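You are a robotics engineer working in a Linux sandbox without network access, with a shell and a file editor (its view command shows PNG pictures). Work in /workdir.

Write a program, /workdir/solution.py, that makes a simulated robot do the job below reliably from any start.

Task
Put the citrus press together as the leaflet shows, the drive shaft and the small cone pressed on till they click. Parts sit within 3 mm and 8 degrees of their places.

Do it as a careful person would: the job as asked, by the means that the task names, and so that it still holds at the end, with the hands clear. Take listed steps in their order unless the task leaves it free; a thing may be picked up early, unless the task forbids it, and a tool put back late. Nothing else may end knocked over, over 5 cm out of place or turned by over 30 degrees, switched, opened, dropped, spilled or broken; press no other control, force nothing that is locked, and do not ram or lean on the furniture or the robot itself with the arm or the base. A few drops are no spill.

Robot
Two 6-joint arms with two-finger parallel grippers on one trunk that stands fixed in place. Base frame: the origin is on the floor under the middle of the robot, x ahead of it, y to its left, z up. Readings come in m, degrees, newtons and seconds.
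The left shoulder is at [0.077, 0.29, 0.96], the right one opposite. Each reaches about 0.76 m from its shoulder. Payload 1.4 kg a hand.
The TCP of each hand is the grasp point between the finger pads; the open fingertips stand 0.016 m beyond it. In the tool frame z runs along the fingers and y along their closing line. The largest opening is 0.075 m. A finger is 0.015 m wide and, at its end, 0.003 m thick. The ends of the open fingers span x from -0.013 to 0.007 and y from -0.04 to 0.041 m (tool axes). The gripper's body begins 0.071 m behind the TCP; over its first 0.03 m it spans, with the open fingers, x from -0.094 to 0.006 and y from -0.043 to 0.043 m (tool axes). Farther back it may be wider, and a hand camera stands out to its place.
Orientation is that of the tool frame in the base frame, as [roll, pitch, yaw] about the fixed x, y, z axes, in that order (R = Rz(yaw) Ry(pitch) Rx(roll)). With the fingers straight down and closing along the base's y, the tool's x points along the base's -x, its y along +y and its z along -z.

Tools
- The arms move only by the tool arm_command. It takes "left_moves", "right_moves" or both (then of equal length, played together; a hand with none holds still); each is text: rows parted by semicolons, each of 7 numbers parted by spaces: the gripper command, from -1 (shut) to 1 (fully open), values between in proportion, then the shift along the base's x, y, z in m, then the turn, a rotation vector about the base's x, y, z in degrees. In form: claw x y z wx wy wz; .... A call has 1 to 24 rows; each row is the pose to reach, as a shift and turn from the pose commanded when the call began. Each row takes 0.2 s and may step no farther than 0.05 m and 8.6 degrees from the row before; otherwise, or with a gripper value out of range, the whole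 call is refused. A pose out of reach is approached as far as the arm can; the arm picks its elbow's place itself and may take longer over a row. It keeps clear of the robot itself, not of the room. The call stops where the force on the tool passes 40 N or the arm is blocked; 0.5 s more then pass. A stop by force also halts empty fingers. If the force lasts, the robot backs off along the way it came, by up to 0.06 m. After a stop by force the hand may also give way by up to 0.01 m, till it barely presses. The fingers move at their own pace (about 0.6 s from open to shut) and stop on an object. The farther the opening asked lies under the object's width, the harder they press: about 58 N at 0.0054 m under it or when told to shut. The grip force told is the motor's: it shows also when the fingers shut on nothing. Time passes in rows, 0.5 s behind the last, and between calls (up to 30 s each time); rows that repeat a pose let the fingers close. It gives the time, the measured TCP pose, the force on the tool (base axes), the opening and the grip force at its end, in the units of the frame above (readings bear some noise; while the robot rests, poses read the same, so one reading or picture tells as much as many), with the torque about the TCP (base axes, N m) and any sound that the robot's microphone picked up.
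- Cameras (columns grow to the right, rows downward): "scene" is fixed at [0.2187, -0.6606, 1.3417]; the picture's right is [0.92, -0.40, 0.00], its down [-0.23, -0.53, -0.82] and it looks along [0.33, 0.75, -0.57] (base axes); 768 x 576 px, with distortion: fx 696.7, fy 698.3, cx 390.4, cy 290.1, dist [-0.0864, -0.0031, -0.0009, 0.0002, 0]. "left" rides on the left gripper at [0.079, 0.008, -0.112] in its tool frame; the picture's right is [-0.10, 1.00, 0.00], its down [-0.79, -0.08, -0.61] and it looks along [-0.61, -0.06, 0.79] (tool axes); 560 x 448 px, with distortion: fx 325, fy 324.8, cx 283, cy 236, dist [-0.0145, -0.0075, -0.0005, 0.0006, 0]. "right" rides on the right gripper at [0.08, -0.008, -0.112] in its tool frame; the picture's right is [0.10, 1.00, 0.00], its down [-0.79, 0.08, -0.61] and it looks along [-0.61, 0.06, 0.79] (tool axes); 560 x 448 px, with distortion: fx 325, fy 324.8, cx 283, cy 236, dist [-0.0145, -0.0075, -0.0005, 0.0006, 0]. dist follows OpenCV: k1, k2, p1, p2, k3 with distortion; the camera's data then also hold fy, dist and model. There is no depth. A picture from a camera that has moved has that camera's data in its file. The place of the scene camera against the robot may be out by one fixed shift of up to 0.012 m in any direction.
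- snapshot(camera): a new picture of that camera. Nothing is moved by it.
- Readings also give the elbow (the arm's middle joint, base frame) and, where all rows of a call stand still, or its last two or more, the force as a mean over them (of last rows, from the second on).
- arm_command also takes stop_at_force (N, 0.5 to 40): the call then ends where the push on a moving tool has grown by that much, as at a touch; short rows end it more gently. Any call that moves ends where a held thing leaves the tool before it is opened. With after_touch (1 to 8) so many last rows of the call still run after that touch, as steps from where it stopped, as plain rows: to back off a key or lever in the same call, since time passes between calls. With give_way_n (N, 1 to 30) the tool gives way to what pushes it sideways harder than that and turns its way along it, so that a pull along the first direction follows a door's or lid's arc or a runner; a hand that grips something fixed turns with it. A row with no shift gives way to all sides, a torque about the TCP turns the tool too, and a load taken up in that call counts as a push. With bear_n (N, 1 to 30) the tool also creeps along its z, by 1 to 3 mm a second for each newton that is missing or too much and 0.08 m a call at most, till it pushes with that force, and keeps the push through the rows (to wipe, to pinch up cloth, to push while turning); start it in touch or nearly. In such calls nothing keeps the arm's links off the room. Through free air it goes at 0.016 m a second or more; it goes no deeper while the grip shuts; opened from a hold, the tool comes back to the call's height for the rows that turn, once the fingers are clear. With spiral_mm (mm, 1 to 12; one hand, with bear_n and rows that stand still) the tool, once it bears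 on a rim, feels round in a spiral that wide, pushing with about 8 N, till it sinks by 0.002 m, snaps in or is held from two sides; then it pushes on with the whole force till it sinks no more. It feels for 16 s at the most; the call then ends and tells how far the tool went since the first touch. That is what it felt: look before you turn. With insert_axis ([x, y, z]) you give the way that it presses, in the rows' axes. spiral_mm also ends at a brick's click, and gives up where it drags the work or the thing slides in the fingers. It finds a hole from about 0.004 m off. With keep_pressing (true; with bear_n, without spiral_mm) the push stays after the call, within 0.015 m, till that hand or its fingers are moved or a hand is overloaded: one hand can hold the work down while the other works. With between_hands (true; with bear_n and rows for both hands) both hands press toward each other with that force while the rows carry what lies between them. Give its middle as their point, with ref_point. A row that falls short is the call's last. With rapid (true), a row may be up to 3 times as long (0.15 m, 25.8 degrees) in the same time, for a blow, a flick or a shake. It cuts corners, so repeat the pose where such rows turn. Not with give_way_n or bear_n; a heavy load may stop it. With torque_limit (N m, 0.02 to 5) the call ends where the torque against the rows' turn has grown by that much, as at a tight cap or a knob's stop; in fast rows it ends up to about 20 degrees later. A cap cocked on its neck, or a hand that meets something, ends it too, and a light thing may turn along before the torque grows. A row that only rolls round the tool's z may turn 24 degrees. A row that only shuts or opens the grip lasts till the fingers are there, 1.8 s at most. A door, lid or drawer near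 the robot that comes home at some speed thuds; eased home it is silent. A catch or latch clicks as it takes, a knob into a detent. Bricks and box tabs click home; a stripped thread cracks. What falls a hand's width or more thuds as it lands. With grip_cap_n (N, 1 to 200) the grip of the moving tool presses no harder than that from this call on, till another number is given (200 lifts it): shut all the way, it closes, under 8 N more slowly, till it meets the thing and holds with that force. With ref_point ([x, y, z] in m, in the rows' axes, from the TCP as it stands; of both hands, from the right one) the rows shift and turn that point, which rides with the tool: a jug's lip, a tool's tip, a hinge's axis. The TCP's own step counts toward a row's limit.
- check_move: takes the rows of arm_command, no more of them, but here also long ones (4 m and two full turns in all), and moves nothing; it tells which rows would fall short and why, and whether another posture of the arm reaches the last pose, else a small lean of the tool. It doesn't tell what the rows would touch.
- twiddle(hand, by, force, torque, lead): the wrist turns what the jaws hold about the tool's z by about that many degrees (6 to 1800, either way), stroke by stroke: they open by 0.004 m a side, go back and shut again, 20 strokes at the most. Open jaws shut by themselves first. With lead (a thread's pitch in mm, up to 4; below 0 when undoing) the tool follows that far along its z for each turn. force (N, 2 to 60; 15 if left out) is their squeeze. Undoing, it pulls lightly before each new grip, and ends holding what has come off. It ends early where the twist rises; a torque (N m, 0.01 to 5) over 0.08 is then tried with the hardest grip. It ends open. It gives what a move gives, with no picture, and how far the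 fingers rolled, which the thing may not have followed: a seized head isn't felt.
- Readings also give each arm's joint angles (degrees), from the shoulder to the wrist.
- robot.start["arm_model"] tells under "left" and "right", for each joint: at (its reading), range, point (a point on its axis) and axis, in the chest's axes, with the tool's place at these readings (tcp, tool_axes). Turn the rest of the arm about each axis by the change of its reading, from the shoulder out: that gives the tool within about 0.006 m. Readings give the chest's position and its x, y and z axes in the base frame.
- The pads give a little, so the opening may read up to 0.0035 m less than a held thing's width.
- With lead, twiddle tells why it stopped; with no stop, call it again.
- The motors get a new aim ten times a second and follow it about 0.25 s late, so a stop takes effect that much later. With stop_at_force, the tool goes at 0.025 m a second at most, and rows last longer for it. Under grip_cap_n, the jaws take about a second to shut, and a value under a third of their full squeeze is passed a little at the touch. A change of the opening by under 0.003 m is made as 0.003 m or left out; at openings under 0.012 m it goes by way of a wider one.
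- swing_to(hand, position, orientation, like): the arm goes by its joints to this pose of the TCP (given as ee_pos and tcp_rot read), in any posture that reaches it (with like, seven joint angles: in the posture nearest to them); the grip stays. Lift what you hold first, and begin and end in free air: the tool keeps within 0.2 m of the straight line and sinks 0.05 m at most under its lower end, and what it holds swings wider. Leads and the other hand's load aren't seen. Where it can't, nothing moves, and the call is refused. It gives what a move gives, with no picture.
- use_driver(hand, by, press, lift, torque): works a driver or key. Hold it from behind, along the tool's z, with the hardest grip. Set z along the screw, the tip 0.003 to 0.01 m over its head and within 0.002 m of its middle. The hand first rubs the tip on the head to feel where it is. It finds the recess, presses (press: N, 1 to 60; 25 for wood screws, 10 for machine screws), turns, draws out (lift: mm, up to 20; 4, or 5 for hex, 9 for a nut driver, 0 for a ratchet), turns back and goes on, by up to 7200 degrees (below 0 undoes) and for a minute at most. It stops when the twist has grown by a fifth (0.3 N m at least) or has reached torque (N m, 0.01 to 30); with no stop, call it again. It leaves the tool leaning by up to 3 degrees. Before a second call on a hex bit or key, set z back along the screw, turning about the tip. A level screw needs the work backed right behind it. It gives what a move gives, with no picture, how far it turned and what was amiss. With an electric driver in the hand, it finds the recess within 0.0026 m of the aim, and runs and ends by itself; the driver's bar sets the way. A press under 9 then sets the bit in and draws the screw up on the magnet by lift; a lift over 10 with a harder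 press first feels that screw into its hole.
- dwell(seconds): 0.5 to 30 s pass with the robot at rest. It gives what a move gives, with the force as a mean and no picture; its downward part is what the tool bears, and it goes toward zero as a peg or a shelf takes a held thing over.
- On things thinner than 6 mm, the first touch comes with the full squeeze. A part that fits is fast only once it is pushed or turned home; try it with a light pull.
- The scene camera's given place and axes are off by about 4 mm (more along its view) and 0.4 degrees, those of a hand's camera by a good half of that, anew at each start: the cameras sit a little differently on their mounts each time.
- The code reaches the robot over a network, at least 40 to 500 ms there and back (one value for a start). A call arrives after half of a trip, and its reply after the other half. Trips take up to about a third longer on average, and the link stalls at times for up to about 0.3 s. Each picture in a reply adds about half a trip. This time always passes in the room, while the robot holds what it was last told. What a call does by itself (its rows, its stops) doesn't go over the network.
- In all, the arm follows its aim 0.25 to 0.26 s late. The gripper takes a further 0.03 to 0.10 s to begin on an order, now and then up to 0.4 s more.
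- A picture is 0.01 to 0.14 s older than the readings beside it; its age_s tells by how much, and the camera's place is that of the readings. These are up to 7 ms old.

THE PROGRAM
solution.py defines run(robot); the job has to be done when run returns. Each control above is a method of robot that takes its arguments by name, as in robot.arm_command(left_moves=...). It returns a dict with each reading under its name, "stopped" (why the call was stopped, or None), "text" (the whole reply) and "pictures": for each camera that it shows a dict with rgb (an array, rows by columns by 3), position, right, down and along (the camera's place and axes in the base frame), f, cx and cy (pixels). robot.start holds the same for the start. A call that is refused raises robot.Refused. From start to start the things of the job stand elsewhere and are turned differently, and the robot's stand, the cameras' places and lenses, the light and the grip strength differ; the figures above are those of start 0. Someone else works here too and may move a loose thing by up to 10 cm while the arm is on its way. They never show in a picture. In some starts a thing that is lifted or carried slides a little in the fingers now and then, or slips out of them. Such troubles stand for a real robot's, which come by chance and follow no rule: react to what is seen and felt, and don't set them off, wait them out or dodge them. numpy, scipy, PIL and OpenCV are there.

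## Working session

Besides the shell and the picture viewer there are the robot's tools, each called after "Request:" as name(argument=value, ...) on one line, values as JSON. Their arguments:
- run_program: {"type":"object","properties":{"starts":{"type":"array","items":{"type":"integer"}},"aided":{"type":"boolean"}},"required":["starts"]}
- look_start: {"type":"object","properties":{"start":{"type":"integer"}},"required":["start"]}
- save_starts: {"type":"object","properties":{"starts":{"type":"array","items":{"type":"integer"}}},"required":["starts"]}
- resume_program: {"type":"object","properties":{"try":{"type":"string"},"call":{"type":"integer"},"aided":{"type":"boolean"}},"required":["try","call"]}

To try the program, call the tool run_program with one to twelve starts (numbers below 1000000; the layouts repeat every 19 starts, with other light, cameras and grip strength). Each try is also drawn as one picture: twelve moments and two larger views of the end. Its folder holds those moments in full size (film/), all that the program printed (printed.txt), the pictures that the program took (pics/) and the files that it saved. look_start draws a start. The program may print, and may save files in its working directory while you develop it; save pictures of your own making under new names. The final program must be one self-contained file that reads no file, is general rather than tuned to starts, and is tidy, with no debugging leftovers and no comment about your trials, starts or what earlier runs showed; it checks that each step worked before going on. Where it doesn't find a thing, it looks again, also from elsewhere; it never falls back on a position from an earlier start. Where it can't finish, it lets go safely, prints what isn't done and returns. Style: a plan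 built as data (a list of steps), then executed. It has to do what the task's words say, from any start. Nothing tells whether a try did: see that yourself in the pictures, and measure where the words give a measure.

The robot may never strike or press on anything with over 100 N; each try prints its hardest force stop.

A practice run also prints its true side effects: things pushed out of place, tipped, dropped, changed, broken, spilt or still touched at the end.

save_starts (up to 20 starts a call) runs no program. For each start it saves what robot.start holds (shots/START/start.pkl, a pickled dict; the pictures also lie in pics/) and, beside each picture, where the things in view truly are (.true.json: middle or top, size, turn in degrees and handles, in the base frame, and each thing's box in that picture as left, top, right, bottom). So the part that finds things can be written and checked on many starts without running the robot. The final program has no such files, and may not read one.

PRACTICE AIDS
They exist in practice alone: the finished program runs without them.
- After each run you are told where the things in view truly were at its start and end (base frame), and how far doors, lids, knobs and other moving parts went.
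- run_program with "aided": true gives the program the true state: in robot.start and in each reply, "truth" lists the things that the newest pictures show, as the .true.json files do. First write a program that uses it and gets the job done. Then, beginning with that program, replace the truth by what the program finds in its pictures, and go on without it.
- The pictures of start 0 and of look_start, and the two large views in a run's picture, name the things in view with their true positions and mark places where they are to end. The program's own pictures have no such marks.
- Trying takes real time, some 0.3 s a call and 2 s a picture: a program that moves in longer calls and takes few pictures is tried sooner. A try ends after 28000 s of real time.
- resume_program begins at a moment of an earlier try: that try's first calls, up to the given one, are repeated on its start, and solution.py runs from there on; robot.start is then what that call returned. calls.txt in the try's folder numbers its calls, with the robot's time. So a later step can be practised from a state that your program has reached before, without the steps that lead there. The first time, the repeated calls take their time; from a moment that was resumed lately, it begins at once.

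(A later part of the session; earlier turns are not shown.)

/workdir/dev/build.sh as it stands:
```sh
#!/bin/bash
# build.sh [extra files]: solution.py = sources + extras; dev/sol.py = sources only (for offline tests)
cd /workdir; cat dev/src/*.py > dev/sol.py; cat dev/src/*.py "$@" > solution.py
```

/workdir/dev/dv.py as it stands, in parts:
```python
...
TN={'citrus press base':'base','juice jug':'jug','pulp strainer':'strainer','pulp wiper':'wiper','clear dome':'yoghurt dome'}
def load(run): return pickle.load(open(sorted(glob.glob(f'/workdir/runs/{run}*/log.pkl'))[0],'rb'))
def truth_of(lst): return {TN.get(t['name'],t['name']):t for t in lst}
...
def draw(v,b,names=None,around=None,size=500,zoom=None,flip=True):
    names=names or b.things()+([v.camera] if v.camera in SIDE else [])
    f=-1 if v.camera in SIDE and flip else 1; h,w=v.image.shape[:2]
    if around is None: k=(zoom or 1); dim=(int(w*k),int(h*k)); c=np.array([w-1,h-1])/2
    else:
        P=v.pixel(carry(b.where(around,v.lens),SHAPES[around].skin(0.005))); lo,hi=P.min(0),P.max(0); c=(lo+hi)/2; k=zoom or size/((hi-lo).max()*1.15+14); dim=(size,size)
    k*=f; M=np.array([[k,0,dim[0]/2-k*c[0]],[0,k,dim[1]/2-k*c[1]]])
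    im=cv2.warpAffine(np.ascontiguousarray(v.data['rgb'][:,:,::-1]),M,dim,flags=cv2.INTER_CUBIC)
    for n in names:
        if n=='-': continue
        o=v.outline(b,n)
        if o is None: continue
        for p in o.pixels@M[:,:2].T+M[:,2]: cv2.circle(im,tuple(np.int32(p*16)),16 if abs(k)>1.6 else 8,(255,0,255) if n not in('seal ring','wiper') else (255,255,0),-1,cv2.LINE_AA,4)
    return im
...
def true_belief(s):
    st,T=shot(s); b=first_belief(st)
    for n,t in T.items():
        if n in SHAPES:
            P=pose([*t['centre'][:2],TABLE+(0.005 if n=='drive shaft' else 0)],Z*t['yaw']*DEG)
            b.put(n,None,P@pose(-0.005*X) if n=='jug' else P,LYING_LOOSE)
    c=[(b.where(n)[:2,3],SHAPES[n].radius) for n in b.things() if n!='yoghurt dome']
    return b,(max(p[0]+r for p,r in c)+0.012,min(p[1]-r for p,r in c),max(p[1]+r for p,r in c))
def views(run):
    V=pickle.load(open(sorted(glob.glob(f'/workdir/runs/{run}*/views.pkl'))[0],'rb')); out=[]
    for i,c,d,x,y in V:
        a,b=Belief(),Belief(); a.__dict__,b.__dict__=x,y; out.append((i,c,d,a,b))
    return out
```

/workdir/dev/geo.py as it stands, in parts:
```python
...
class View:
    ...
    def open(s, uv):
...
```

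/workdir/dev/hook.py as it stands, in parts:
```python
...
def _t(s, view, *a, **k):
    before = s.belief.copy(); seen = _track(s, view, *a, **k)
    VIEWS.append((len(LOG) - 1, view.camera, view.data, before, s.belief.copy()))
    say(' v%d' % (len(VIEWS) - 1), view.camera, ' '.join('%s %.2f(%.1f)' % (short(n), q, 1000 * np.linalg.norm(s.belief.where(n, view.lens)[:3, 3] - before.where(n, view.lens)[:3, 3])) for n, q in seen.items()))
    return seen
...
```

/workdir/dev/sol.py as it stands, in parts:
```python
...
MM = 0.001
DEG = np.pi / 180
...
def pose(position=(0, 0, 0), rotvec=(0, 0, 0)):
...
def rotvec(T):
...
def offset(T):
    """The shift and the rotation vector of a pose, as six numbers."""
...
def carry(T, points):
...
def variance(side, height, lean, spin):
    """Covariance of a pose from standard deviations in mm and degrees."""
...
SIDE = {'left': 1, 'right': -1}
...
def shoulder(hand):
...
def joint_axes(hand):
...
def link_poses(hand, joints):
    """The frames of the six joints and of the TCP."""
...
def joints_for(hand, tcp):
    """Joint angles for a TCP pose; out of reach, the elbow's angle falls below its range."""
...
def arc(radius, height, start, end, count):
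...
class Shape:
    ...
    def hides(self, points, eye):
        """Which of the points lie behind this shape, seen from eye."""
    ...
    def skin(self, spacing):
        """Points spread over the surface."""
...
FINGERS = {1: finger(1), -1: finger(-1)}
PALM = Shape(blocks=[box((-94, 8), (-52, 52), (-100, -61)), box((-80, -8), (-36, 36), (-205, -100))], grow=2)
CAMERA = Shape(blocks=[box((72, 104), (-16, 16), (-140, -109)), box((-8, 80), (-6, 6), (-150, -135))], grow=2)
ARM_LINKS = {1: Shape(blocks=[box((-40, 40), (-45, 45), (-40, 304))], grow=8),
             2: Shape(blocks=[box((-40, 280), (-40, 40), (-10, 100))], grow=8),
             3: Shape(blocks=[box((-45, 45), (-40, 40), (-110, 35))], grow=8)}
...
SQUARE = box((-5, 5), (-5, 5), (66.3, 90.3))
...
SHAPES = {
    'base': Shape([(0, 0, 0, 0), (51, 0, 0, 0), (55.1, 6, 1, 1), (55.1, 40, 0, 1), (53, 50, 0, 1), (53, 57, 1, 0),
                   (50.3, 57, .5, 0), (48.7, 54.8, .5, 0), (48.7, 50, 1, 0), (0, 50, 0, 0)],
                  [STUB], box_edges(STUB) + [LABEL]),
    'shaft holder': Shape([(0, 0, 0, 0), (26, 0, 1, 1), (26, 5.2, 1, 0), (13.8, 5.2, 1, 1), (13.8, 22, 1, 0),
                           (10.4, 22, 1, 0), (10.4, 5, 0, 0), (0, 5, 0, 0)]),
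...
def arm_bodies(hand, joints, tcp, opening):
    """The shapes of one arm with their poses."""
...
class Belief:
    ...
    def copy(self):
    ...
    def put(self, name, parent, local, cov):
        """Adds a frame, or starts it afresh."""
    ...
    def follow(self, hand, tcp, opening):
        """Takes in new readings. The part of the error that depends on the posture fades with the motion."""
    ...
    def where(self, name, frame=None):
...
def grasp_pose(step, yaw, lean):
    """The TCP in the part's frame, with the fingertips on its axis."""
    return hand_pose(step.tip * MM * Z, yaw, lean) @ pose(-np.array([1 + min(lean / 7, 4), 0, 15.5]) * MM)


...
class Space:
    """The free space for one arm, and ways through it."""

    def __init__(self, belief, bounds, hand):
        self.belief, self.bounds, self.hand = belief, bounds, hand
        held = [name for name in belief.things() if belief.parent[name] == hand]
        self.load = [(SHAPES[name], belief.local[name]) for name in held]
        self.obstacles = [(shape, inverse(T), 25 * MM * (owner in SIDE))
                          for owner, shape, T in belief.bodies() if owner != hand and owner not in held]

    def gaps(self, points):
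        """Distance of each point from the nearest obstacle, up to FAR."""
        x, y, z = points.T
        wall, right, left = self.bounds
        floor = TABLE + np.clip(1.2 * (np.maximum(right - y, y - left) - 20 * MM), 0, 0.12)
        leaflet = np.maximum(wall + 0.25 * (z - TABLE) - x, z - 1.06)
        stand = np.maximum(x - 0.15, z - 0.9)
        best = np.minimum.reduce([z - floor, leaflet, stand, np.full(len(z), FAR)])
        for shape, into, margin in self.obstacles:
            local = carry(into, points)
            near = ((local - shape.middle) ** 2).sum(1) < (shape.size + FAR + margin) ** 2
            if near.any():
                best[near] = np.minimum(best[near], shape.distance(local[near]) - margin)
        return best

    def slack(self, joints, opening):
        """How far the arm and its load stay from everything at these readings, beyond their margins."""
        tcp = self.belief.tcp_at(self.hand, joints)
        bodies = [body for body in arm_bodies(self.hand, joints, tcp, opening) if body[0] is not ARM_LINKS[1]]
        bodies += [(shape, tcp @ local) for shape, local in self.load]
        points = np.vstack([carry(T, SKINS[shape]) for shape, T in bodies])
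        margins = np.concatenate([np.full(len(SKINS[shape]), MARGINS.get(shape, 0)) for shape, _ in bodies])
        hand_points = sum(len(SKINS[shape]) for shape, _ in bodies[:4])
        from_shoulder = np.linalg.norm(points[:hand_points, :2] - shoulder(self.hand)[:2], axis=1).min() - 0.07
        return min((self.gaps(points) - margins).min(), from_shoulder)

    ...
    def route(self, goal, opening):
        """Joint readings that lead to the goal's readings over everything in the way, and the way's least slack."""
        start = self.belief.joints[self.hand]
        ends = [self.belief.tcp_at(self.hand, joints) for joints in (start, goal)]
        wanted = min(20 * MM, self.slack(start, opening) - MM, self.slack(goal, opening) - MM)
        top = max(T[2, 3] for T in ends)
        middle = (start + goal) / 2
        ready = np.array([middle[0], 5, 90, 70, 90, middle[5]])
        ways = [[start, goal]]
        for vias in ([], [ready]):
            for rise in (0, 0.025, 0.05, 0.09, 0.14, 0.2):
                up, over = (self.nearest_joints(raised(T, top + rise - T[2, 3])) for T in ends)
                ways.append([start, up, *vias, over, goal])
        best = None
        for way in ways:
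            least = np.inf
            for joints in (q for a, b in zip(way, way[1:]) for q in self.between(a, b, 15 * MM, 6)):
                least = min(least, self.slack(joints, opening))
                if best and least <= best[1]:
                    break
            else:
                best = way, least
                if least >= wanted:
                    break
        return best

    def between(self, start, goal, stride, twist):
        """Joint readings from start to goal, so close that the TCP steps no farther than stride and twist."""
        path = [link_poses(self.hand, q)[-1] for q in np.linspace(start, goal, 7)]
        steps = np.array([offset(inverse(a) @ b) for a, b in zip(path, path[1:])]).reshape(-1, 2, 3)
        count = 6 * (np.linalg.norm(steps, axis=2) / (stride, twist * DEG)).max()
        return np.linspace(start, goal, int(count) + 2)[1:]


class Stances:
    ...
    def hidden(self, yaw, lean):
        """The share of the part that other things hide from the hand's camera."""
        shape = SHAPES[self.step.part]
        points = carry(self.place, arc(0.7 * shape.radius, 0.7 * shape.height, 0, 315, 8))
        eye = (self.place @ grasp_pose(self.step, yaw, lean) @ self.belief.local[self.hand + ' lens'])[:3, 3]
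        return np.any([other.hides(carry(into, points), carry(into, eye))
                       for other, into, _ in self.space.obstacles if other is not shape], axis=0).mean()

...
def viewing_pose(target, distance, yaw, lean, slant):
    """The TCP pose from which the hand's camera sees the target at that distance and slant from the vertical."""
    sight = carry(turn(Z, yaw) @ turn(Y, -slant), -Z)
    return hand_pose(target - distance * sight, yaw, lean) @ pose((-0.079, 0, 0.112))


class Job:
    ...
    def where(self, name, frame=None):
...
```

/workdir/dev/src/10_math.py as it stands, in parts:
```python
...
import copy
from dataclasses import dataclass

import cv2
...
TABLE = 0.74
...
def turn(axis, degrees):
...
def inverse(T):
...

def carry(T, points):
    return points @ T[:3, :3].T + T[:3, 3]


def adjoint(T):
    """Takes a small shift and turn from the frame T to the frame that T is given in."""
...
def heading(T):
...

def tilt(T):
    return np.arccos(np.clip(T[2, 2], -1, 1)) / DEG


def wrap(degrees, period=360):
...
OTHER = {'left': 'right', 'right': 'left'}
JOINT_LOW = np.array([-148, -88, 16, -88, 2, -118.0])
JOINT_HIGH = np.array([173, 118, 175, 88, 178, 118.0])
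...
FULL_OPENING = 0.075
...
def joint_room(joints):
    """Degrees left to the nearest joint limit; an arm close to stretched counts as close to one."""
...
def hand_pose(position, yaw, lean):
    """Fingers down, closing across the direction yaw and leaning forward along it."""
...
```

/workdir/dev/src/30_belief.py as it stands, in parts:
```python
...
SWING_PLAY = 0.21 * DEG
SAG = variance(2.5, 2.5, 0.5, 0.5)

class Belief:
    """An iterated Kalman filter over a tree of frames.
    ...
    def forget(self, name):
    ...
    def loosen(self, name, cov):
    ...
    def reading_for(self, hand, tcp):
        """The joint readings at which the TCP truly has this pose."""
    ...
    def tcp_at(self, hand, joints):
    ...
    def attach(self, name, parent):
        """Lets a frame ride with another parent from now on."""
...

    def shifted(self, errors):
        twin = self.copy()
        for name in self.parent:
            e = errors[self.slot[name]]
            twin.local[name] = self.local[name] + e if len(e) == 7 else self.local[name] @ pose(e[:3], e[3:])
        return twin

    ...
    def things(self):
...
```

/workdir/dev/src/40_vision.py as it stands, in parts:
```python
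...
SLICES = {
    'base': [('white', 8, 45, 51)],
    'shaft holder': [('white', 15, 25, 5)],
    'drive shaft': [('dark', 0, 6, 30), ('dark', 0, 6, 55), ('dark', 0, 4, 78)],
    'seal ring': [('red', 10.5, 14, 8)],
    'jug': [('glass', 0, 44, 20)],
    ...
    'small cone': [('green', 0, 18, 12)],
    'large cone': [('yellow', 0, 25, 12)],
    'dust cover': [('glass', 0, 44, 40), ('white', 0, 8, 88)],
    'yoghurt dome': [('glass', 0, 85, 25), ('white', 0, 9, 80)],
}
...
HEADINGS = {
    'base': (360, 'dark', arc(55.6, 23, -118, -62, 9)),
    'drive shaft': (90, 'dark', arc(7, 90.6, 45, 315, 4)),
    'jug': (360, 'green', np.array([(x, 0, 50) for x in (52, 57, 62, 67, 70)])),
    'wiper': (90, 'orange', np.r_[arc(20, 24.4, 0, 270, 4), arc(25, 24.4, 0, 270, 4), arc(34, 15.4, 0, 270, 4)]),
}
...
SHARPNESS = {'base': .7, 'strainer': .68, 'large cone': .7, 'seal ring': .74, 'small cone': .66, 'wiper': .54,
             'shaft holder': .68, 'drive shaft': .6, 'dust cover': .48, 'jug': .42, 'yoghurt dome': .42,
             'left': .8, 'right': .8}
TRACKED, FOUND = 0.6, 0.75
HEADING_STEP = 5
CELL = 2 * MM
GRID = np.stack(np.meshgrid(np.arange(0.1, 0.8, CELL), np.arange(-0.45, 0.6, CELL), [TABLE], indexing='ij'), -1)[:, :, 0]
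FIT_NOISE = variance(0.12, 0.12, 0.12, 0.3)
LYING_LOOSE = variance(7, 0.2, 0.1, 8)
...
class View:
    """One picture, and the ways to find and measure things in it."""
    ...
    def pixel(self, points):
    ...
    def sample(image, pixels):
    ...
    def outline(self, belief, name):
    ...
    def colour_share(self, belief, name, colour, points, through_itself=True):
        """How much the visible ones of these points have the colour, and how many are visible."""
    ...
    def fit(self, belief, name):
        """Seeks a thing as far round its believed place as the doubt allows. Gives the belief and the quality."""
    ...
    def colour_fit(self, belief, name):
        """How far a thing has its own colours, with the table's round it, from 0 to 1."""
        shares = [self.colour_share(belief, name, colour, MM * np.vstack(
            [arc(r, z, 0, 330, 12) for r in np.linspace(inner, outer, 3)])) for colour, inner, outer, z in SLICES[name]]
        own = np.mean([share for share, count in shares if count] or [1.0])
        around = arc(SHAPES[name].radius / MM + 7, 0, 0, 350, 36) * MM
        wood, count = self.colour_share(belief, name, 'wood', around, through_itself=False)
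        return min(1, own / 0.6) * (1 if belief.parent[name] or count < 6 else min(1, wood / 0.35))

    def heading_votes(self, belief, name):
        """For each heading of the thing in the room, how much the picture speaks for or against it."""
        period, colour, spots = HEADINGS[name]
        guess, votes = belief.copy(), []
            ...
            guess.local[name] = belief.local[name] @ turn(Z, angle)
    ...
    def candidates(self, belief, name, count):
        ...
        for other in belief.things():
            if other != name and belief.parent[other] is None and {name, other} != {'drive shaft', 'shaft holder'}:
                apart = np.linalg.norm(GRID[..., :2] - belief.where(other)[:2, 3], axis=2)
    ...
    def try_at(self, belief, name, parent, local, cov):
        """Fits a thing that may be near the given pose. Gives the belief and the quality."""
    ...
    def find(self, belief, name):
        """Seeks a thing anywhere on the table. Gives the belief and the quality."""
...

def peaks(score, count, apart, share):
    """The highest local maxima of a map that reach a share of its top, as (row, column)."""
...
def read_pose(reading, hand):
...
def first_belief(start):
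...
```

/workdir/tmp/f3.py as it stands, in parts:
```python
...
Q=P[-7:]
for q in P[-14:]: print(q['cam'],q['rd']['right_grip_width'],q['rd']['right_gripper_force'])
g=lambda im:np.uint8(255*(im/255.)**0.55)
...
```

View /workdir/tmp/a.png

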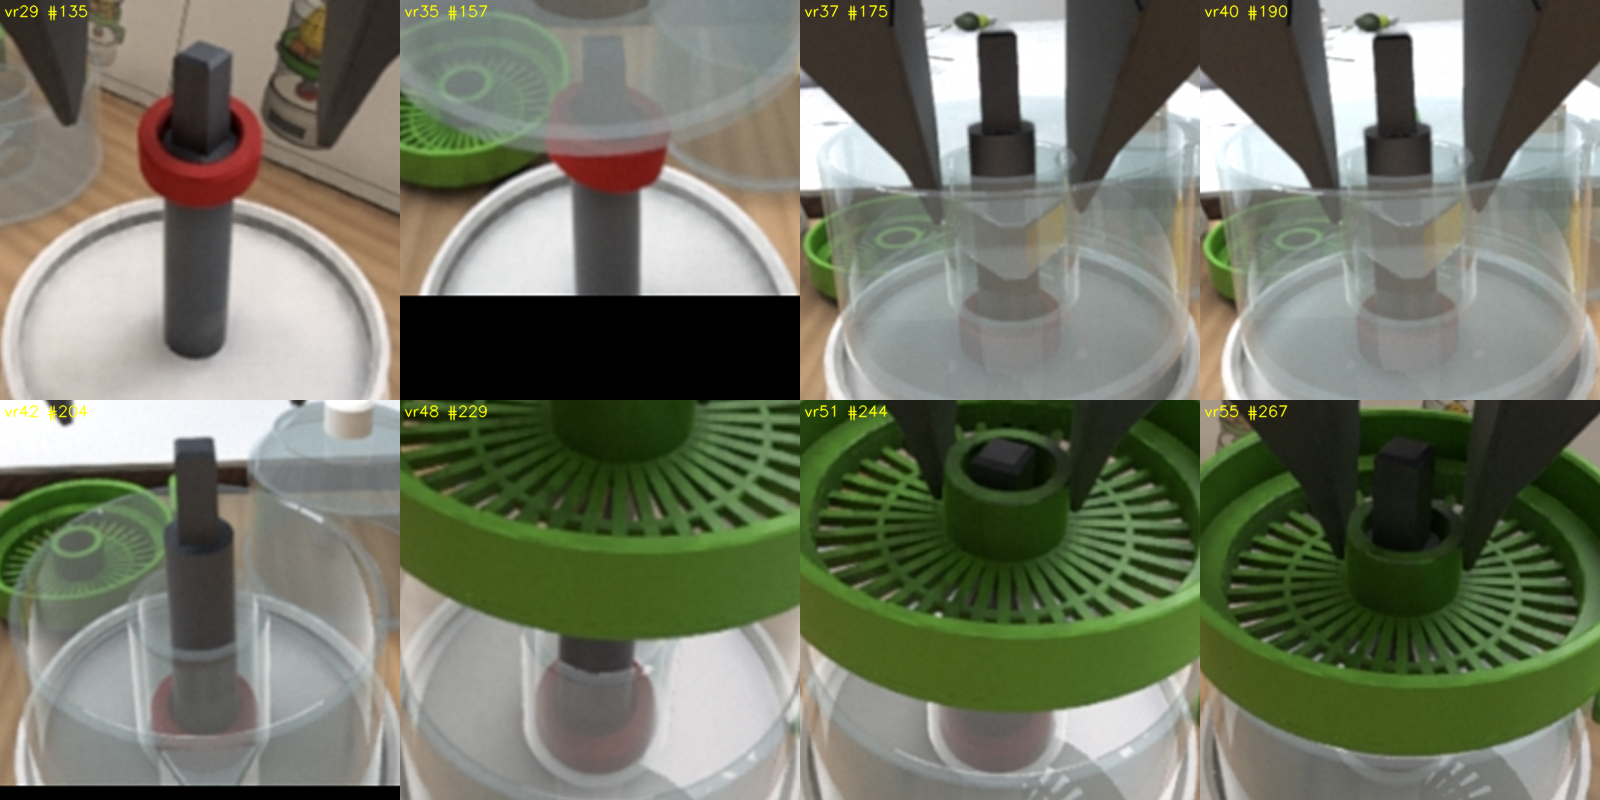

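```bash
cd /workdir
ls -l --time-style=full-iso runs/009_start2 | head -20; python dev/mv.py 009 50 54 | cut -c1-200;  python dev/mv.py 009 281 283 | cut -c1-200; python dev/mv.py 009 387 390 | cut -c1-200
cat > tmp/r.py <<'E'
import sys; sys.path.insert(0,'dev')
from dv import *
from scipy.optimize import least_squares
L=load('009'); V=views('009')
print([(i,L[i][2]['right_grip_width'],L[i][2]['right_gripper_force']) for i in (72,74,78,98,112)])
print('pre', offset(V[17][4].where('seal ring','right'))*1000, 'v18', offset(V[18][3].where('seal ring','right'))*1000)
sh=SHAPES['seal ring']; base_edges=sh.edges
for k in (17,18,19,20,24):
    i,c,d,x,y=V[k]; v=View(c,d); b=(y if k==17 else V[18][3]).copy(); out=[]
    if k>18: 
        loc=b.local['seal ring']; b=y.copy(); b.local['seal ring']=loc
    ydir=b.where('right','seal ring')[:3,1].copy(); ydir[2]=0; ydir/=np.linalg.norm(ydir); xdir=np.cross(ydir,Z)
    b.put('seal ring',b.parent['seal ring'],b.local['seal ring'],variance(.7,.5,2,.1))
    for sy in (1,.95,.92,.9,.87):
        row=[]
        for sx in (.95,1,1.05,1.1):
            S=np.eye(3)+(sy-1)*np.outer(ydir,ydir)+(sx-1)*np.outer(xdir,xdir)
            def e(eye,sp):
                p,a,w,l=base_edges(np.linalg.inv(S)@eye,sp); return p@S.T,a@S.T,w,l
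            sh.edges=e
            f,q=v.fit(b,'seal ring'); row.append('%.2f(%.1f)'%(q,1000*np.linalg.norm(f.local['seal ring'][:3,3]-b.local['seal ring'][:3,3])))
        print(k,sy,row)
E
python tmp/r.py
```

```text
total 183928
-rw-r--r-- 1 agent agent     11548 1970-01-01 00:00:00.000000000 +0000 calls.txt
-rw-r--r-- 1 agent agent    104102 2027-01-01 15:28:43.028255591 +0000 cp_conel.pkl
-rw-r--r-- 1 agent agent    104098 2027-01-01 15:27:07.998549480 +0000 cp_cones.pkl
-rw-r--r-- 1 agent agent    104109 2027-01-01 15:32:18.790444706 +0000 cp_coverd.pkl
-rw-r--r-- 1 agent agent    104090 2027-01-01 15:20:26.854968860 +0000 cp_jugj.pkl
-rw-r--r-- 1 agent agent    104086 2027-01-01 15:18:26.157626661 +0000 cp_rings.pkl
-rw-r--r-- 1 agent agent    104084 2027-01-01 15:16:19.704536185 +0000 cp_shaftd.pkl
-rw-r--r-- 1 agent agent    104088 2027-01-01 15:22:42.506541146 +0000 cp_strainers.pkl
-rw-r--r-- 1 agent agent    104093 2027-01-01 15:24:01.852894649 +0000 cp_wiperw.pkl
drwxr-xr-x 2 agent agent      4096 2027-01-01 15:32:38.421738776 +0000 film
-rw-r--r-- 1 agent agent   1369705 1970-01-01 00:00:00.000000000 +0000 film.png
-rw-r--r-- 1 agent agent  85224613 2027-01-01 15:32:18.893737953 +0000 log.pkl
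drwxr-xr-x 2 agent agent     12288 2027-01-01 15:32:17.326435589 +0000 pics
-rw-r--r-- 1 agent agent     21835 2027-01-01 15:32:18.790444706 +0000 printed.txt
-rw-r--r-- 1 agent agent     67401 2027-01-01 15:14:23.269274304 +0000 solution.py
-rw-r--r-- 1 agent agent 100762872 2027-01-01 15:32:19.037737959 +0000 views.pkl
50 r cmd [  0.0   0.0   0.0] got [ -0.1  -0.8  -2.0] dq cmd [  0.0   0.0   0.0   0.0   0.0   0.0] got [ -1.8   1.4   2.4  -4.0  -2.5  -0.8] F [ -6.5  -0.3  17.0] snap
51 r cmd [  0.0   0.0   0.0] got [ -0.6  -0.0   1.7] dq cmd [  0.0   0.0   0.0   0.0   0.0   0.0] got [  0.0  -2.7   0.3   2.4   0.0   0.0] F [ -5.1  -0.5   6.2] 
52 r cmd [ -0.1  -0.0   7.0] got [  0.3  -0.4   0.4] dq cmd [  0.0  -6.1  -7.0  13.2   0.0   0.0] got [ -0.5   1.9  -4.8   5.2   0.2   1.0] F [ -8.2  -1.0   3.2] 
53 r cmd [  0.0   0.0   0.0] got [  0.2   0.5   1.0] dq cmd [  0.0   0.0   0.0   0.0   0.0   0.0] got [  0.8  -1.2  -0.1   0.4   0.4  -0.4] F [ -0.1  -0.5   0.5] 
54 r cmd [ -0.9  -0.0  80.2] got [ -4.4   0.8  63.3] dq cmd [  0.0 -49.0 -111.1 160.1   0.0   0.0] got [ -0.9 -36.9 -94.5 147.0  -5.2   1.4] F [  0.4   0.7  -1.5] 
281 r cmd [ -0.1   0.0   7.0] got [ -0.1   0.5   0.3] dq cmd [  0.0  -5.0  -8.7  13.8   0.0   0.0] got [  0.6   0.5  -1.7   2.3   0.1   0.6] F [ -2.9   0.6   4.4] 
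282 r cmd [  0.0   0.0   0.0] got [  0.2  -0.1  -3.7] dq cmd [  0.0   0.0   0.0   0.0   0.0   0.0] got [ -0.1   2.3   5.5  -8.8   0.1  -0.1] F [ -2.0  -0.6   1.7] 
283 r cmd [ -0.6  -0.0  58.9] got [ -1.7   1.3  46.9] dq cmd [  0.0 -32.7 -86.9 119.6   0.0   0.0] got [  1.3 -20.0 -81.5 113.6  -0.7   1.1] F [  0.3   0.1  -0.6] 
387 r cmd [  0.0   0.0   0.0] got [ -0.3   0.4   4.1] dq cmd [  0.0   0.0   0.0   0.0   0.0   0.0] got [  0.7   7.4 -23.4  26.9   0.2  -2.0] F [ -6.8   0.2   9.0] 
388 r cmd [ -0.1  -0.0   7.0] got [  0.0   0.0   0.3] dq cmd [ -0.0  -2.7 -11.9  14.6  -0.0  -0.0] got [  0.1   3.2  -6.5   6.9   0.0  -0.8] F [ -6.8   0.9   5.1] 
389 r cmd [  0.0   0.0   0.0] got [ -5.9  -2.9 -17.8] dq cmd [  0.0   0.0   0.0   0.0   0.0   0.0] got [ -0.1  17.5   8.4  -0.2   9.0  -5.1] F [ -2.5  -0.3   0.3] 
390 r cmd [ -0.6   0.0  56.5] got [ -3.9  -0.5  44.5] dq cmd [  0.0 -15.4 -104.9 120.3   0.0   0.0] got [  0.4  -5.5 -95.9 118.3   2.2  -2.1] F [  1.4   0.0  -0.4] 
[(72, 0.0262, 1.7), (74, 0.0262, 1.2), (78, 0.0262, 1.8), (98, 0.0262, 1.8), (112, 0.0281, 12.8)]
pre [   10.1461     0.6175    22.1131   781.4041 -2408.4945  -252.2556] v18 [    6.6227    -0.9737    18.7645   787.0385 -2414.9763  -256.7754]
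17 1 ['0.81(0.2)', '0.81(0.4)', '0.82(0.6)', '0.81(0.7)']
17 0.95 ['0.78(0.7)', '0.81(0.4)', '0.80(0.2)', '0.76(0.1)']
17 0.92 ['0.69(1.5)', '0.74(0.9)', '0.72(0.6)', '0.69(0.4)']
17 0.9 ['0.58(1.8)', '0.67(1.0)', '0.66(0.5)', '0.67(0.4)']
17 0.87 ['0.51(1.7)', '0.64(0.7)', '0.63(0.5)', '0.62(0.4)']
18 1 ['0.53(0.6)', '0.55(0.6)', '0.56(0.7)', '0.56(0.8)']
18 0.95 ['0.57(0.8)', '0.61(0.7)', '0.60(0.7)', '0.60(0.6)']
18 0.92 ['0.59(0.9)', '0.63(0.8)', '0.63(0.7)', '0.62(0.9)']
18 0.9 ['0.60(0.9)', '0.66(0.9)', '0.64(0.8)', '0.66(0.8)']
18 0.87 ['0.61(1.0)', '0.65(1.2)', '0.67(1.0)', '0.68(0.9)']
19 1 ['0.62(1.6)', '0.60(2.1)', '0.54(2.4)', '0.51(2.6)']
19 0.95 ['0.69(0.6)', '0.65(1.8)', '0.61(2.0)', '0.57(2.1)']
19 0.92 ['0.68(0.8)', '0.65(1.5)', '0.61(1.8)', '0.58(2.0)']
19 0.9 ['0.68(0.7)', '0.69(1.3)', '0.64(1.5)', '0.62(1.6)']
19 0.87 ['0.68(0.8)', '0.66(1.0)', '0.64(1.2)', '0.61(1.4)']
20 1 ['0.66(1.9)', '0.63(2.3)', '0.58(2.5)', '0.57(2.5)']
20 0.95 ['0.71(0.6)', '0.69(1.7)', '0.63(2.0)', '0.57(2.3)']
20 0.92 ['0.68(0.8)', '0.67(1.4)', '0.62(1.9)', '0.58(2.3)']
20 0.9 ['0.67(0.7)', '0.66(1.5)', '0.61(2.0)', '0.58(2.2)']
20 0.87 ['0.66(0.9)', '0.67(1.4)', '0.65(1.7)', '0.62(2.1)']
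24 1 ['0.62(1.9)', '0.62(1.9)', '0.58(2.1)', '0.54(1.9)']
24 0.95 ['0.71(0.5)', '0.67(1.3)', '0.62(1.7)', '0.59(1.9)']
24 0.92 ['0.69(0.7)', '0.66(1.3)', '0.63(2.1)', '0.56(2.5)']
24 0.9 ['0.71(0.8)', '0.69(1.4)', '0.64(2.0)', '0.62(2.1)']
24 0.87 ['0.69(0.9)', '0.68(1.2)', '0.66(1.6)', '0.64(1.9)']
```

```bash
cd /workdir && df -h . | tail -1; du -sh runs; cat > tmp/kp.py <<'E'
import sys; sys.path.insert(0,'dev')
from dv import *
np.set_printoptions(precision=2, suppress=True, linewidth=200)
def jac(h,q):
    links=link_poses(h,q); axes=np.array([T[:3,:3]@a for T,a in zip(links,joint_axes(h))]); p=links[-1][:3,3]
    return np.c_[np.cross(axes,p-np.array([T[:3,3] for T in links[:6]])),axes].T
L=load('009'); last=L[0][2]; A=[];B=[]
def tau(o,h):
    q=joints_for(h,read_pose(o,h)); return jac(h,q).T@np.r_[o.get(h+'_mean force',o[h+'_wrist_force']),o[h+'_ft_torque']]
for i,(n,kw,o) in enumerate(L):
    if n!='arm_command': continue
    h='left' if 'left_moves' in kw else 'right'
    if 99<=i<=134: print(i,o[h+'_grip_width'],o[h+'_gripper_force'],end=' | ')
    if 'bear_n' not in kw and i not in (53,54):
        r=np.array(kw[h+'_moves'].split(';')[-1].split(),float); P,Q=read_pose(last,h),read_pose(o,h)
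        qc=joints_for(h,pose(P[:3,3]+r[1:4],r[4:]*DEG)@pose(rotvec=rotvec(P))); e=(qc-joints_for(h,Q))*DEG
        if np.linalg.norm(r[1:4])<0.02: A.append(e); B.append(tau(o,h)-tau(last,h))
        if i in (133,389,282): print('\n',i,e/DEG,B[-1],-B[-1]/e)
    last=o
A,B=np.array(A),np.array(B)
print(-(A*B).sum(0)/(A*A).sum(0), [np.corrcoef(A[:,k],B[:,k])[0,1].round(2) for k in range(6)], B.std(0), (B+A*[80,80,80,10,10,10]).std(0))
E
python tmp/kp.py
```

```text
/dev/vda        252G  4.4G   77G   6% /
542M	runs
100 0.0262 1.6 | 101 0.0262 1.8 | 102 0.0262 1.8 | 103 0.0262 1.6 | 104 0.0274 8.8 | 105 0.0281 12.1 | 106 0.0281 12.1 | 107 0.0281 12.0 | 108 0.0281 12.2 | 109 0.0281 11.7 | 110 0.0281 12.2 | 111 0.0281 11.9 | 112 0.0281 12.8 | 114 0.0281 11.9 | 115 0.0281 12.1 | 116 0.0281 12.6 | 117 0.0281 12.2 | 119 0.0281 12.1 | 120 0.0281 12.6 | 121 0.0281 12.3 | 123 0.0281 11.8 | 124 0.0281 12.5 | 125 0.0281 12.0 | 126 0.0281 12.2 | 127 0.0281 12.4 | 128 0.0281 12.7 | 129 0.0281 12.7 | 130 0.0281 12.9 | 132 0.0281 13.1 | 133 0.0451 0.1 | 
 133 [-0.01 -1.79 -0.18 -4.62 -0.53  0.09] [ 0.28  1.56  0.97  0.21 -0.09  0.01] [1706.13   50.05  304.71    2.65   -9.67   -9.55]
134 0.0451 0.0 | 
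 282 [ 0.01 -0.23 -0.55  0.88 -0.01  0.01] [-0.32  0.84  0.56  0.16  0.1  -0.05] [2601.29  210.44   58.47  -10.15  501.27  205.01]

 389 [ 0.01 -1.75 -0.84  0.02 -0.9   0.51] [-0.3   1.3  -0.06 -0.77  0.15 -0.18] [3224.33   42.5    -3.78 1856.25    9.46   20.79]
[-11.97  52.84  13.78   9.68   2.41  -1.8 ] [np.float64(0.06), np.float64(-0.43), np.float64(-0.08), np.float64(-0.1), np.float64(-0.06), np.float64(0.06)] [0.36 0.69 1.08 0.79 0.13 0.08] [0.4  0.64 1.14 0.79 0.13 0.09]
```

```bash
cd /workdir && cat > tmp/s.py <<'E'
import sys; sys.path.insert(0,'dev')
from dv import *
L=load('009'); V=views('009'); b=V[74][4].copy()
for i in (352,353):
    for h in SIDE: b.follow(h,read_pose(L[i][2],h),L[i][2][h+'_grip_width'])
v=View('left',L[354][2]['pictures']['left'])
f,q=v.fit(b,'small cone'); print(q, offset(f.where('small cone','left lens'))*1000, offset(b.where('small cone','left lens'))*1000)
T=f.where('small cone','left lens'); g=np.arange(-30,30,0.1)*MM; P=np.dstack([*np.meshgrid(g,g),np.zeros((600,600))])
im=v.sample(v.image,v.pixel(carry(T,P))).clip(0,255).astype(np.uint8)[...,::-1].copy()
m=(im[200:400,200:400,1]<0.55*np.median(im[150:450,150:450,1])).astype(np.uint8); print(cv2.minAreaRect(cv2.findNonZero(m)), m.sum()**.5/10)
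cv2.circle(im,(300,300),245,(255,0,255)); cv2.imwrite('tmp/a.png',np.hstack([im,draw(v,f,['small cone'],around='small cone',size=600)]))
E
python tmp/s.py
```

```text
1.0630550306923865 [  -3.7947  -15.1827  297.7704 -487.7675 -359.8148   28.8435] [  -2.7002  -14.019   293.0305 -467.5169 -371.4725   39.0893]
((102.0, 100.5), (104.60614013671875, 101.91736602783203), 39.80556869506836) 9.875727821279806
```

View /workdir/tmp/a.png

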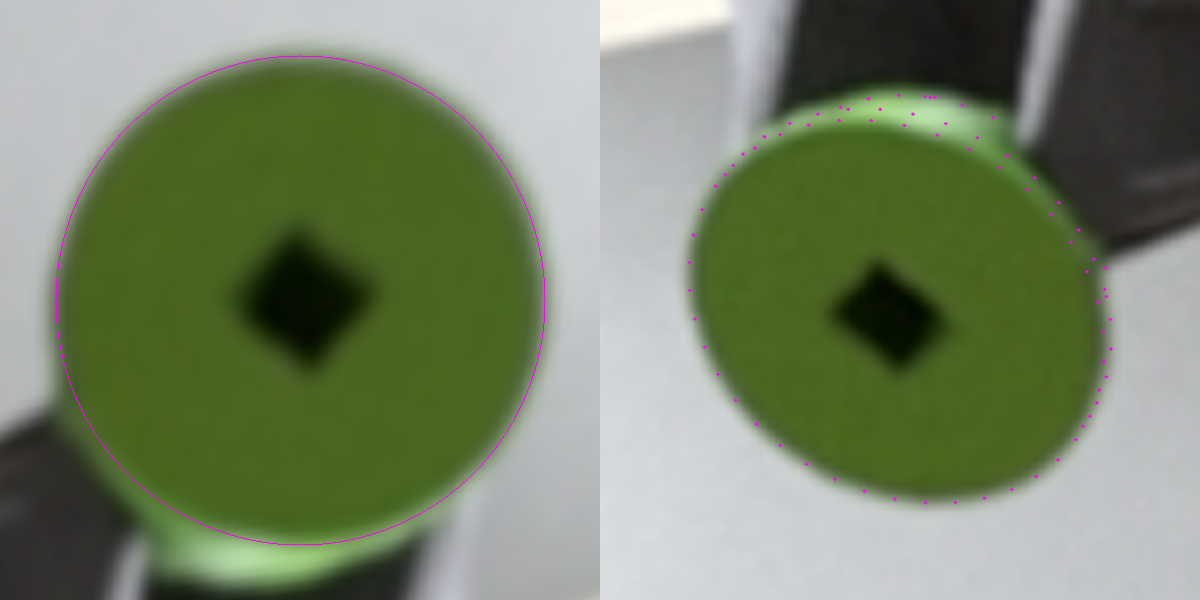

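```bash
cd /workdir && cp -r dev/src tmp/src_v1 && cat > dev/src/50_plan.py <<'E'
# ---------------------------------------------------------------- the plan

TURN = 15
YAWS = np.arange(0, 360, TURN)
LEANS = (0, 8, 15, 22, 29, 36, 43, 50, 57)


@dataclass(frozen=True)
class Step:
    """One part of the leaflet. Lengths are in mm."""
    part: str
    seat: float                 # height of its foot over the base's foot
    width: float                # where the fingers take it
    tip: float                  # how high over its foot the fingertips are then
    gates: tuple                # heights over the seat at which it has to find its way into a close fit
    period: int = TURN          # turn after which it fits again
    sides: tuple = tuple(YAWS)  # headings from which the fingers can take it
    shut: float = 0             # the opening that holds it, where a full squeeze would squash it
    clicks: bool = False
    socket: bool = False        # its heading shows only from below


PLAN = [
    Step('drive shaft', seat=50, width=18, tip=30, gates=(14,), period=90, clicks=True),
    Step('seal ring', seat=50, width=30, tip=3.5, gates=(91, 66.3), shut=28),
    Step('jug', seat=50, width=37.2, tip=28, gates=(10.5,), period=360),
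    Step('strainer', seat=94.6, width=26.4, tip=8, gates=(46, 21.7)),
    Step('wiper', seat=101.3, width=24, tip=19, gates=(25,), period=90, sides=(45, 135, 225, 315)),
    Step('small cone', seat=128.3, width=42, tip=6, gates=(13,), period=90, clicks=True, socket=True),
    Step('large cone', seat=131.1, width=58, tip=4.5, gates=(20,)),
    Step('dust cover', seat=109.5, width=22, tip=82.5, gates=(10,)),
]


# ---------------------------------------------------------------- free space

FAR = 40 * MM
SKINS = {shape: shape.skin(spacing * MM) for shapes, spacing in (
    (FINGERS.values(), 5), ([PALM, CAMERA], 12), (ARM_LINKS.values(), 30), (SHAPES.values(), 8)) for shape in shapes}
MARGINS = {PALM: 4 * MM, CAMERA: 4 * MM, **dict.fromkeys(ARM_LINKS.values(), 10 * MM)}


class Space:
    """The free space for one arm, and ways through it.

    The bounds (near, far, right, left) enclose the parts on the table. The leaflet stands behind
    them, and whatever lies beside them is taken to be in the way.
    """

    def __init__(self, belief, bounds, hand):
        self.belief, self.bounds, self.hand = belief, bounds, hand
        held = [name for name in belief.things() if belief.parent[name] == hand]
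        self.load = [(SHAPES[name], belief.local[name]) for name in held]
        self.obstacles = [(shape, inverse(T), 25 * MM * (owner in SIDE))
                          for owner, shape, T in belief.bodies() if owner != hand and owner not in held]

    def gaps(self, points):
        """Distance of each point from the nearest obstacle, up to FAR."""
        x, y, z = points.T
        _, far, right, left = self.bounds
        floor = TABLE + np.clip(1.2 * (np.maximum(right - y, y - left) - 20 * MM), 0, 0.12)
        leaflet = np.maximum(far + 12 * MM + 0.25 * (z - TABLE) - x, z - 1.06)
        stand = np.maximum(x - 0.15, z - 0.9)
        best = np.minimum.reduce([z - floor, leaflet, stand, np.full(len(z), FAR)])
        for shape, into, margin in self.obstacles:
            local = carry(into, points)
            near = ((local - shape.middle) ** 2).sum(1) < (shape.size + FAR + margin) ** 2
            if near.any():
                best[near] = np.minimum(best[near], shape.distance(local[near]) - margin)
        return best

    def slack(self, joints, opening):
        """How far the arm and its load stay from everything at these readings, beyond their margins."""
        tcp = self.belief.tcp_at(self.hand, joints)
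        bodies = [body for body in arm_bodies(self.hand, joints, tcp, opening) if body[0] is not ARM_LINKS[1]]
        bodies += [(shape, tcp @ local) for shape, local in self.load]
        points = np.vstack([carry(T, SKINS[shape]) for shape, T in bodies])
        margins = np.concatenate([np.full(len(SKINS[shape]), MARGINS.get(shape, 0)) for shape, _ in bodies])
        hand_points = sum(len(SKINS[shape]) for shape, _ in bodies[:4])
        from_shoulder = np.linalg.norm(points[:hand_points, :2] - shoulder(self.hand)[:2], axis=1).min() - 0.07
        return min((self.gaps(points) - margins).min(), from_shoulder)

    def nearest_joints(self, tcp):
        return self.belief.reading_for(self.hand, tcp).clip(JOINT_LOW + 6, JOINT_HIGH - 6)

    def route(self, goal, opening):
        """Joint readings that lead to the goal's readings over everything in the way, and the way's least slack."""
        start = self.belief.joints[self.hand]
        ends = [self.belief.tcp_at(self.hand, joints) for joints in (start, goal)]
        wanted = min(20 * MM, self.slack(start, opening) - MM, self.slack(goal, opening) - MM)
        top = max(T[2, 3] for T in ends)
        middle = (start + goal) / 2
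        ready = np.array([middle[0], 5, 90, 70, 90, middle[5]])
        ways = [[start, goal]]
        for vias in ([], [ready]):
            for rise in (0, 0.025, 0.05, 0.09, 0.14, 0.2):
                up, over = (self.nearest_joints(raised(T, top + rise - T[2, 3])) for T in ends)
                ways.append([start, up, *vias, over, goal])
        best = None
        for way in ways:
            least = np.inf
            for joints in (q for a, b in zip(way, way[1:]) for q in self.between(a, b, 15 * MM, 6)):
                least = min(least, self.slack(joints, opening))
                if best and least <= best[1]:
                    break
            else:
                best = way, least
                if least >= wanted:
                    break
        return best

    def between(self, start, goal, stride, twist):
        """Joint readings from start to goal, so close that the TCP steps no farther than stride and twist."""
        path = [link_poses(self.hand, q)[-1] for q in np.linspace(start, goal, 7)]
        steps = np.array([offset(inverse(a) @ b) for a, b in zip(path, path[1:])]).reshape(-1, 2, 3)
        count = 6 * (np.linalg.norm(steps, axis=2) / (stride, twist * DEG)).max()
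        return np.linspace(start, goal, int(count) + 2)[1:]


# ---------------------------------------------------------------- ways to take a part

LIFT = 45 * MM
REGRIP = 1.5        # what it costs to set a part down and take it anew


def grasp_pose(step, yaw, lean):
    """The TCP in the part's frame, with the fingertips on its axis."""
    return hand_pose(step.tip * MM * Z, yaw, lean) @ pose(-np.array([1 + min(lean / 7, 4), 0, 15.5]) * MM)


def open_width(step):
    return min((step.width + 15) * MM, FULL_OPENING)


class Site:
    """A place for a part, and how awkward it is for a hand to stand at it there and to rise from it."""

    def __init__(self, belief, bounds, step, place, rise):
        self.step, self.place, self.rise, self.spaces = step, place, rise, {}
        for hand in SIDE:
            alone = belief.copy()
            alone.put(step.part, None, place, LYING_LOOSE)
            alone.joints.pop(OTHER[hand])
            self.spaces[hand] = Space(alone, bounds, hand)

    def cost(self, hand, grasp, least_slack=0.5 * MM):
        space, tcp = self.spaces[hand], self.place @ grasp
        postures = [space.belief.reading_for(hand, raised(tcp, height)) for height in (0, self.rise / 2, self.rise)]
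        room = min(map(joint_room, postures))
        if room < 2:
            return np.inf
        tightness = 0
        for joints in postures:
            slack = space.slack(joints, open_width(self.step))
            if slack < least_slack:
                return np.inf
            tightness += 2 * MM / (slack - least_slack + 1.5 * MM)
        roll, spin = abs(postures[0][4] - 90), abs(postures[0][5])
        return max(0, 14 - room) ** 2 / 50 + roll / 60 + spin / 150 + tightness + self.hidden(hand, tcp)

    def hidden(self, hand, tcp):
        """The share of the part that other things hide from the hand's camera."""
        shape, space = SHAPES[self.step.part], self.spaces[hand]
        points = carry(self.place, arc(0.7 * shape.radius, 0.7 * shape.height, 0, 315, 8))
        eye = (tcp @ space.belief.local[hand + ' lens'])[:3, 3]
        return np.any([other.hides(carry(into, points), carry(into, eye))
                       for other, into, _ in space.obstacles if other is not shape], axis=0).mean()

    def costs(self):
        """The cost for each hand, lean and yaw."""
        return np.array([[[self.cost(hand, grasp_pose(self.step, yaw, lean)) + abs(lean - 22) / 50
                           for yaw in YAWS] for lean in LEANS] for hand in SIDE])

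    def roomy(self):
        """For each turn of the part on the table here, whether it stays clear of the other things."""
        shape, space = SHAPES[self.step.part], self.spaces['left']
        others = copy.copy(space)
        others.obstacles = [obstacle for obstacle in space.obstacles if obstacle[0] is not shape]
        points = SKINS[shape][SKINS[shape][:, 2] > 8 * MM]
        return np.array([others.gaps(carry(self.place @ turn(Z, spin), points)).min() > 6 * MM for spin in YAWS])


def free_spots(belief, bounds, part):
    """Up to two places among the things on the table with room for the part."""
    near, far, right, left = bounds
    x, y = GRID[..., 0], GRID[..., 1]
    room = np.minimum.reduce([x - near + 15 * MM, far - x + 10 * MM, y - right + 15 * MM, left - y + 15 * MM])
    for name in belief.things():
        if name != part and belief.parent[name] is None:
            room = np.minimum(room, np.linalg.norm(GRID - belief.where(name)[:3, 3], axis=2) - SHAPES[name].radius)
    room -= SHAPES[part].radius
    score = (room > 15 * MM) * (room.clip(0, 50 * MM) + 0.25 * (1 - np.hypot(x - 0.4, y / 2)))
    return [pose(GRID[spot]) for spot in peaks(score, 2, 15, 0.5)]


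@dataclass
class Move:
    """How to take a part, and where to set it down for a new grip if it can't go straight to its seat."""
    cost: float
    hand: str
    grasp: np.ndarray
    stop: np.ndarray = None


def legs(step, here, there):
    """The cost of a carry between two sites, by the part's turn here, its turn there, hand, lean and side."""
    yaws = (YAWS[:, None] + step.sides) % 360 // TURN
    return np.moveaxis(here[:, :, yaws], 2, 0)[:, None] + np.moveaxis(there[:, :, yaws], 2, 0)


def next_move(belief, bounds, step, seat, lift, heading_known, failed):
    """The first leg of the easiest way to get a part to its seat (a Site), or None."""
    start = upright(belief.where(step.part))
    here, there = Site(belief, bounds, step, start, lift).costs(), seat.costs()
    for hand, yaw in failed:
        here[list(SIDE).index(hand), :, np.abs(wrap(YAWS + heading(start) - yaw)) < 20] += 1.5
    if not heading_known:
        best_quarter = there.reshape(len(SIDE), len(LEANS), -1, step.period // TURN).min(2)
        there[:] = np.minimum(best_quarter, 9).mean(2, keepdims=True)
    at_seat = np.where(YAWS % step.period, np.inf, 0)

    def first_leg(costs, rest, place=None):
        total = legs(step, here, costs)[0] + rest[:, None, None, None]
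        spin, hand, lean, side = np.unravel_index(total.argmin(), total.shape)
        return Move(total.min(), list(SIDE)[hand], grasp_pose(step, step.sides[side], LEANS[lean]),
                    None if place is None else place @ turn(Z, YAWS[spin]))

    def cheapest(costs, ahead, rest):
        return (legs(step, costs, ahead).min((2, 3, 4)) + rest).min(1) + REGRIP

    moves = [first_leg(there, at_seat)]
    if moves[0].cost > 4.5 and step.part != 'drive shaft':
        for place in [start] * (belief.parent[step.part] is None) + free_spots(belief, bounds, step.part):
            site = Site(belief, bounds, step, place, LIFT)
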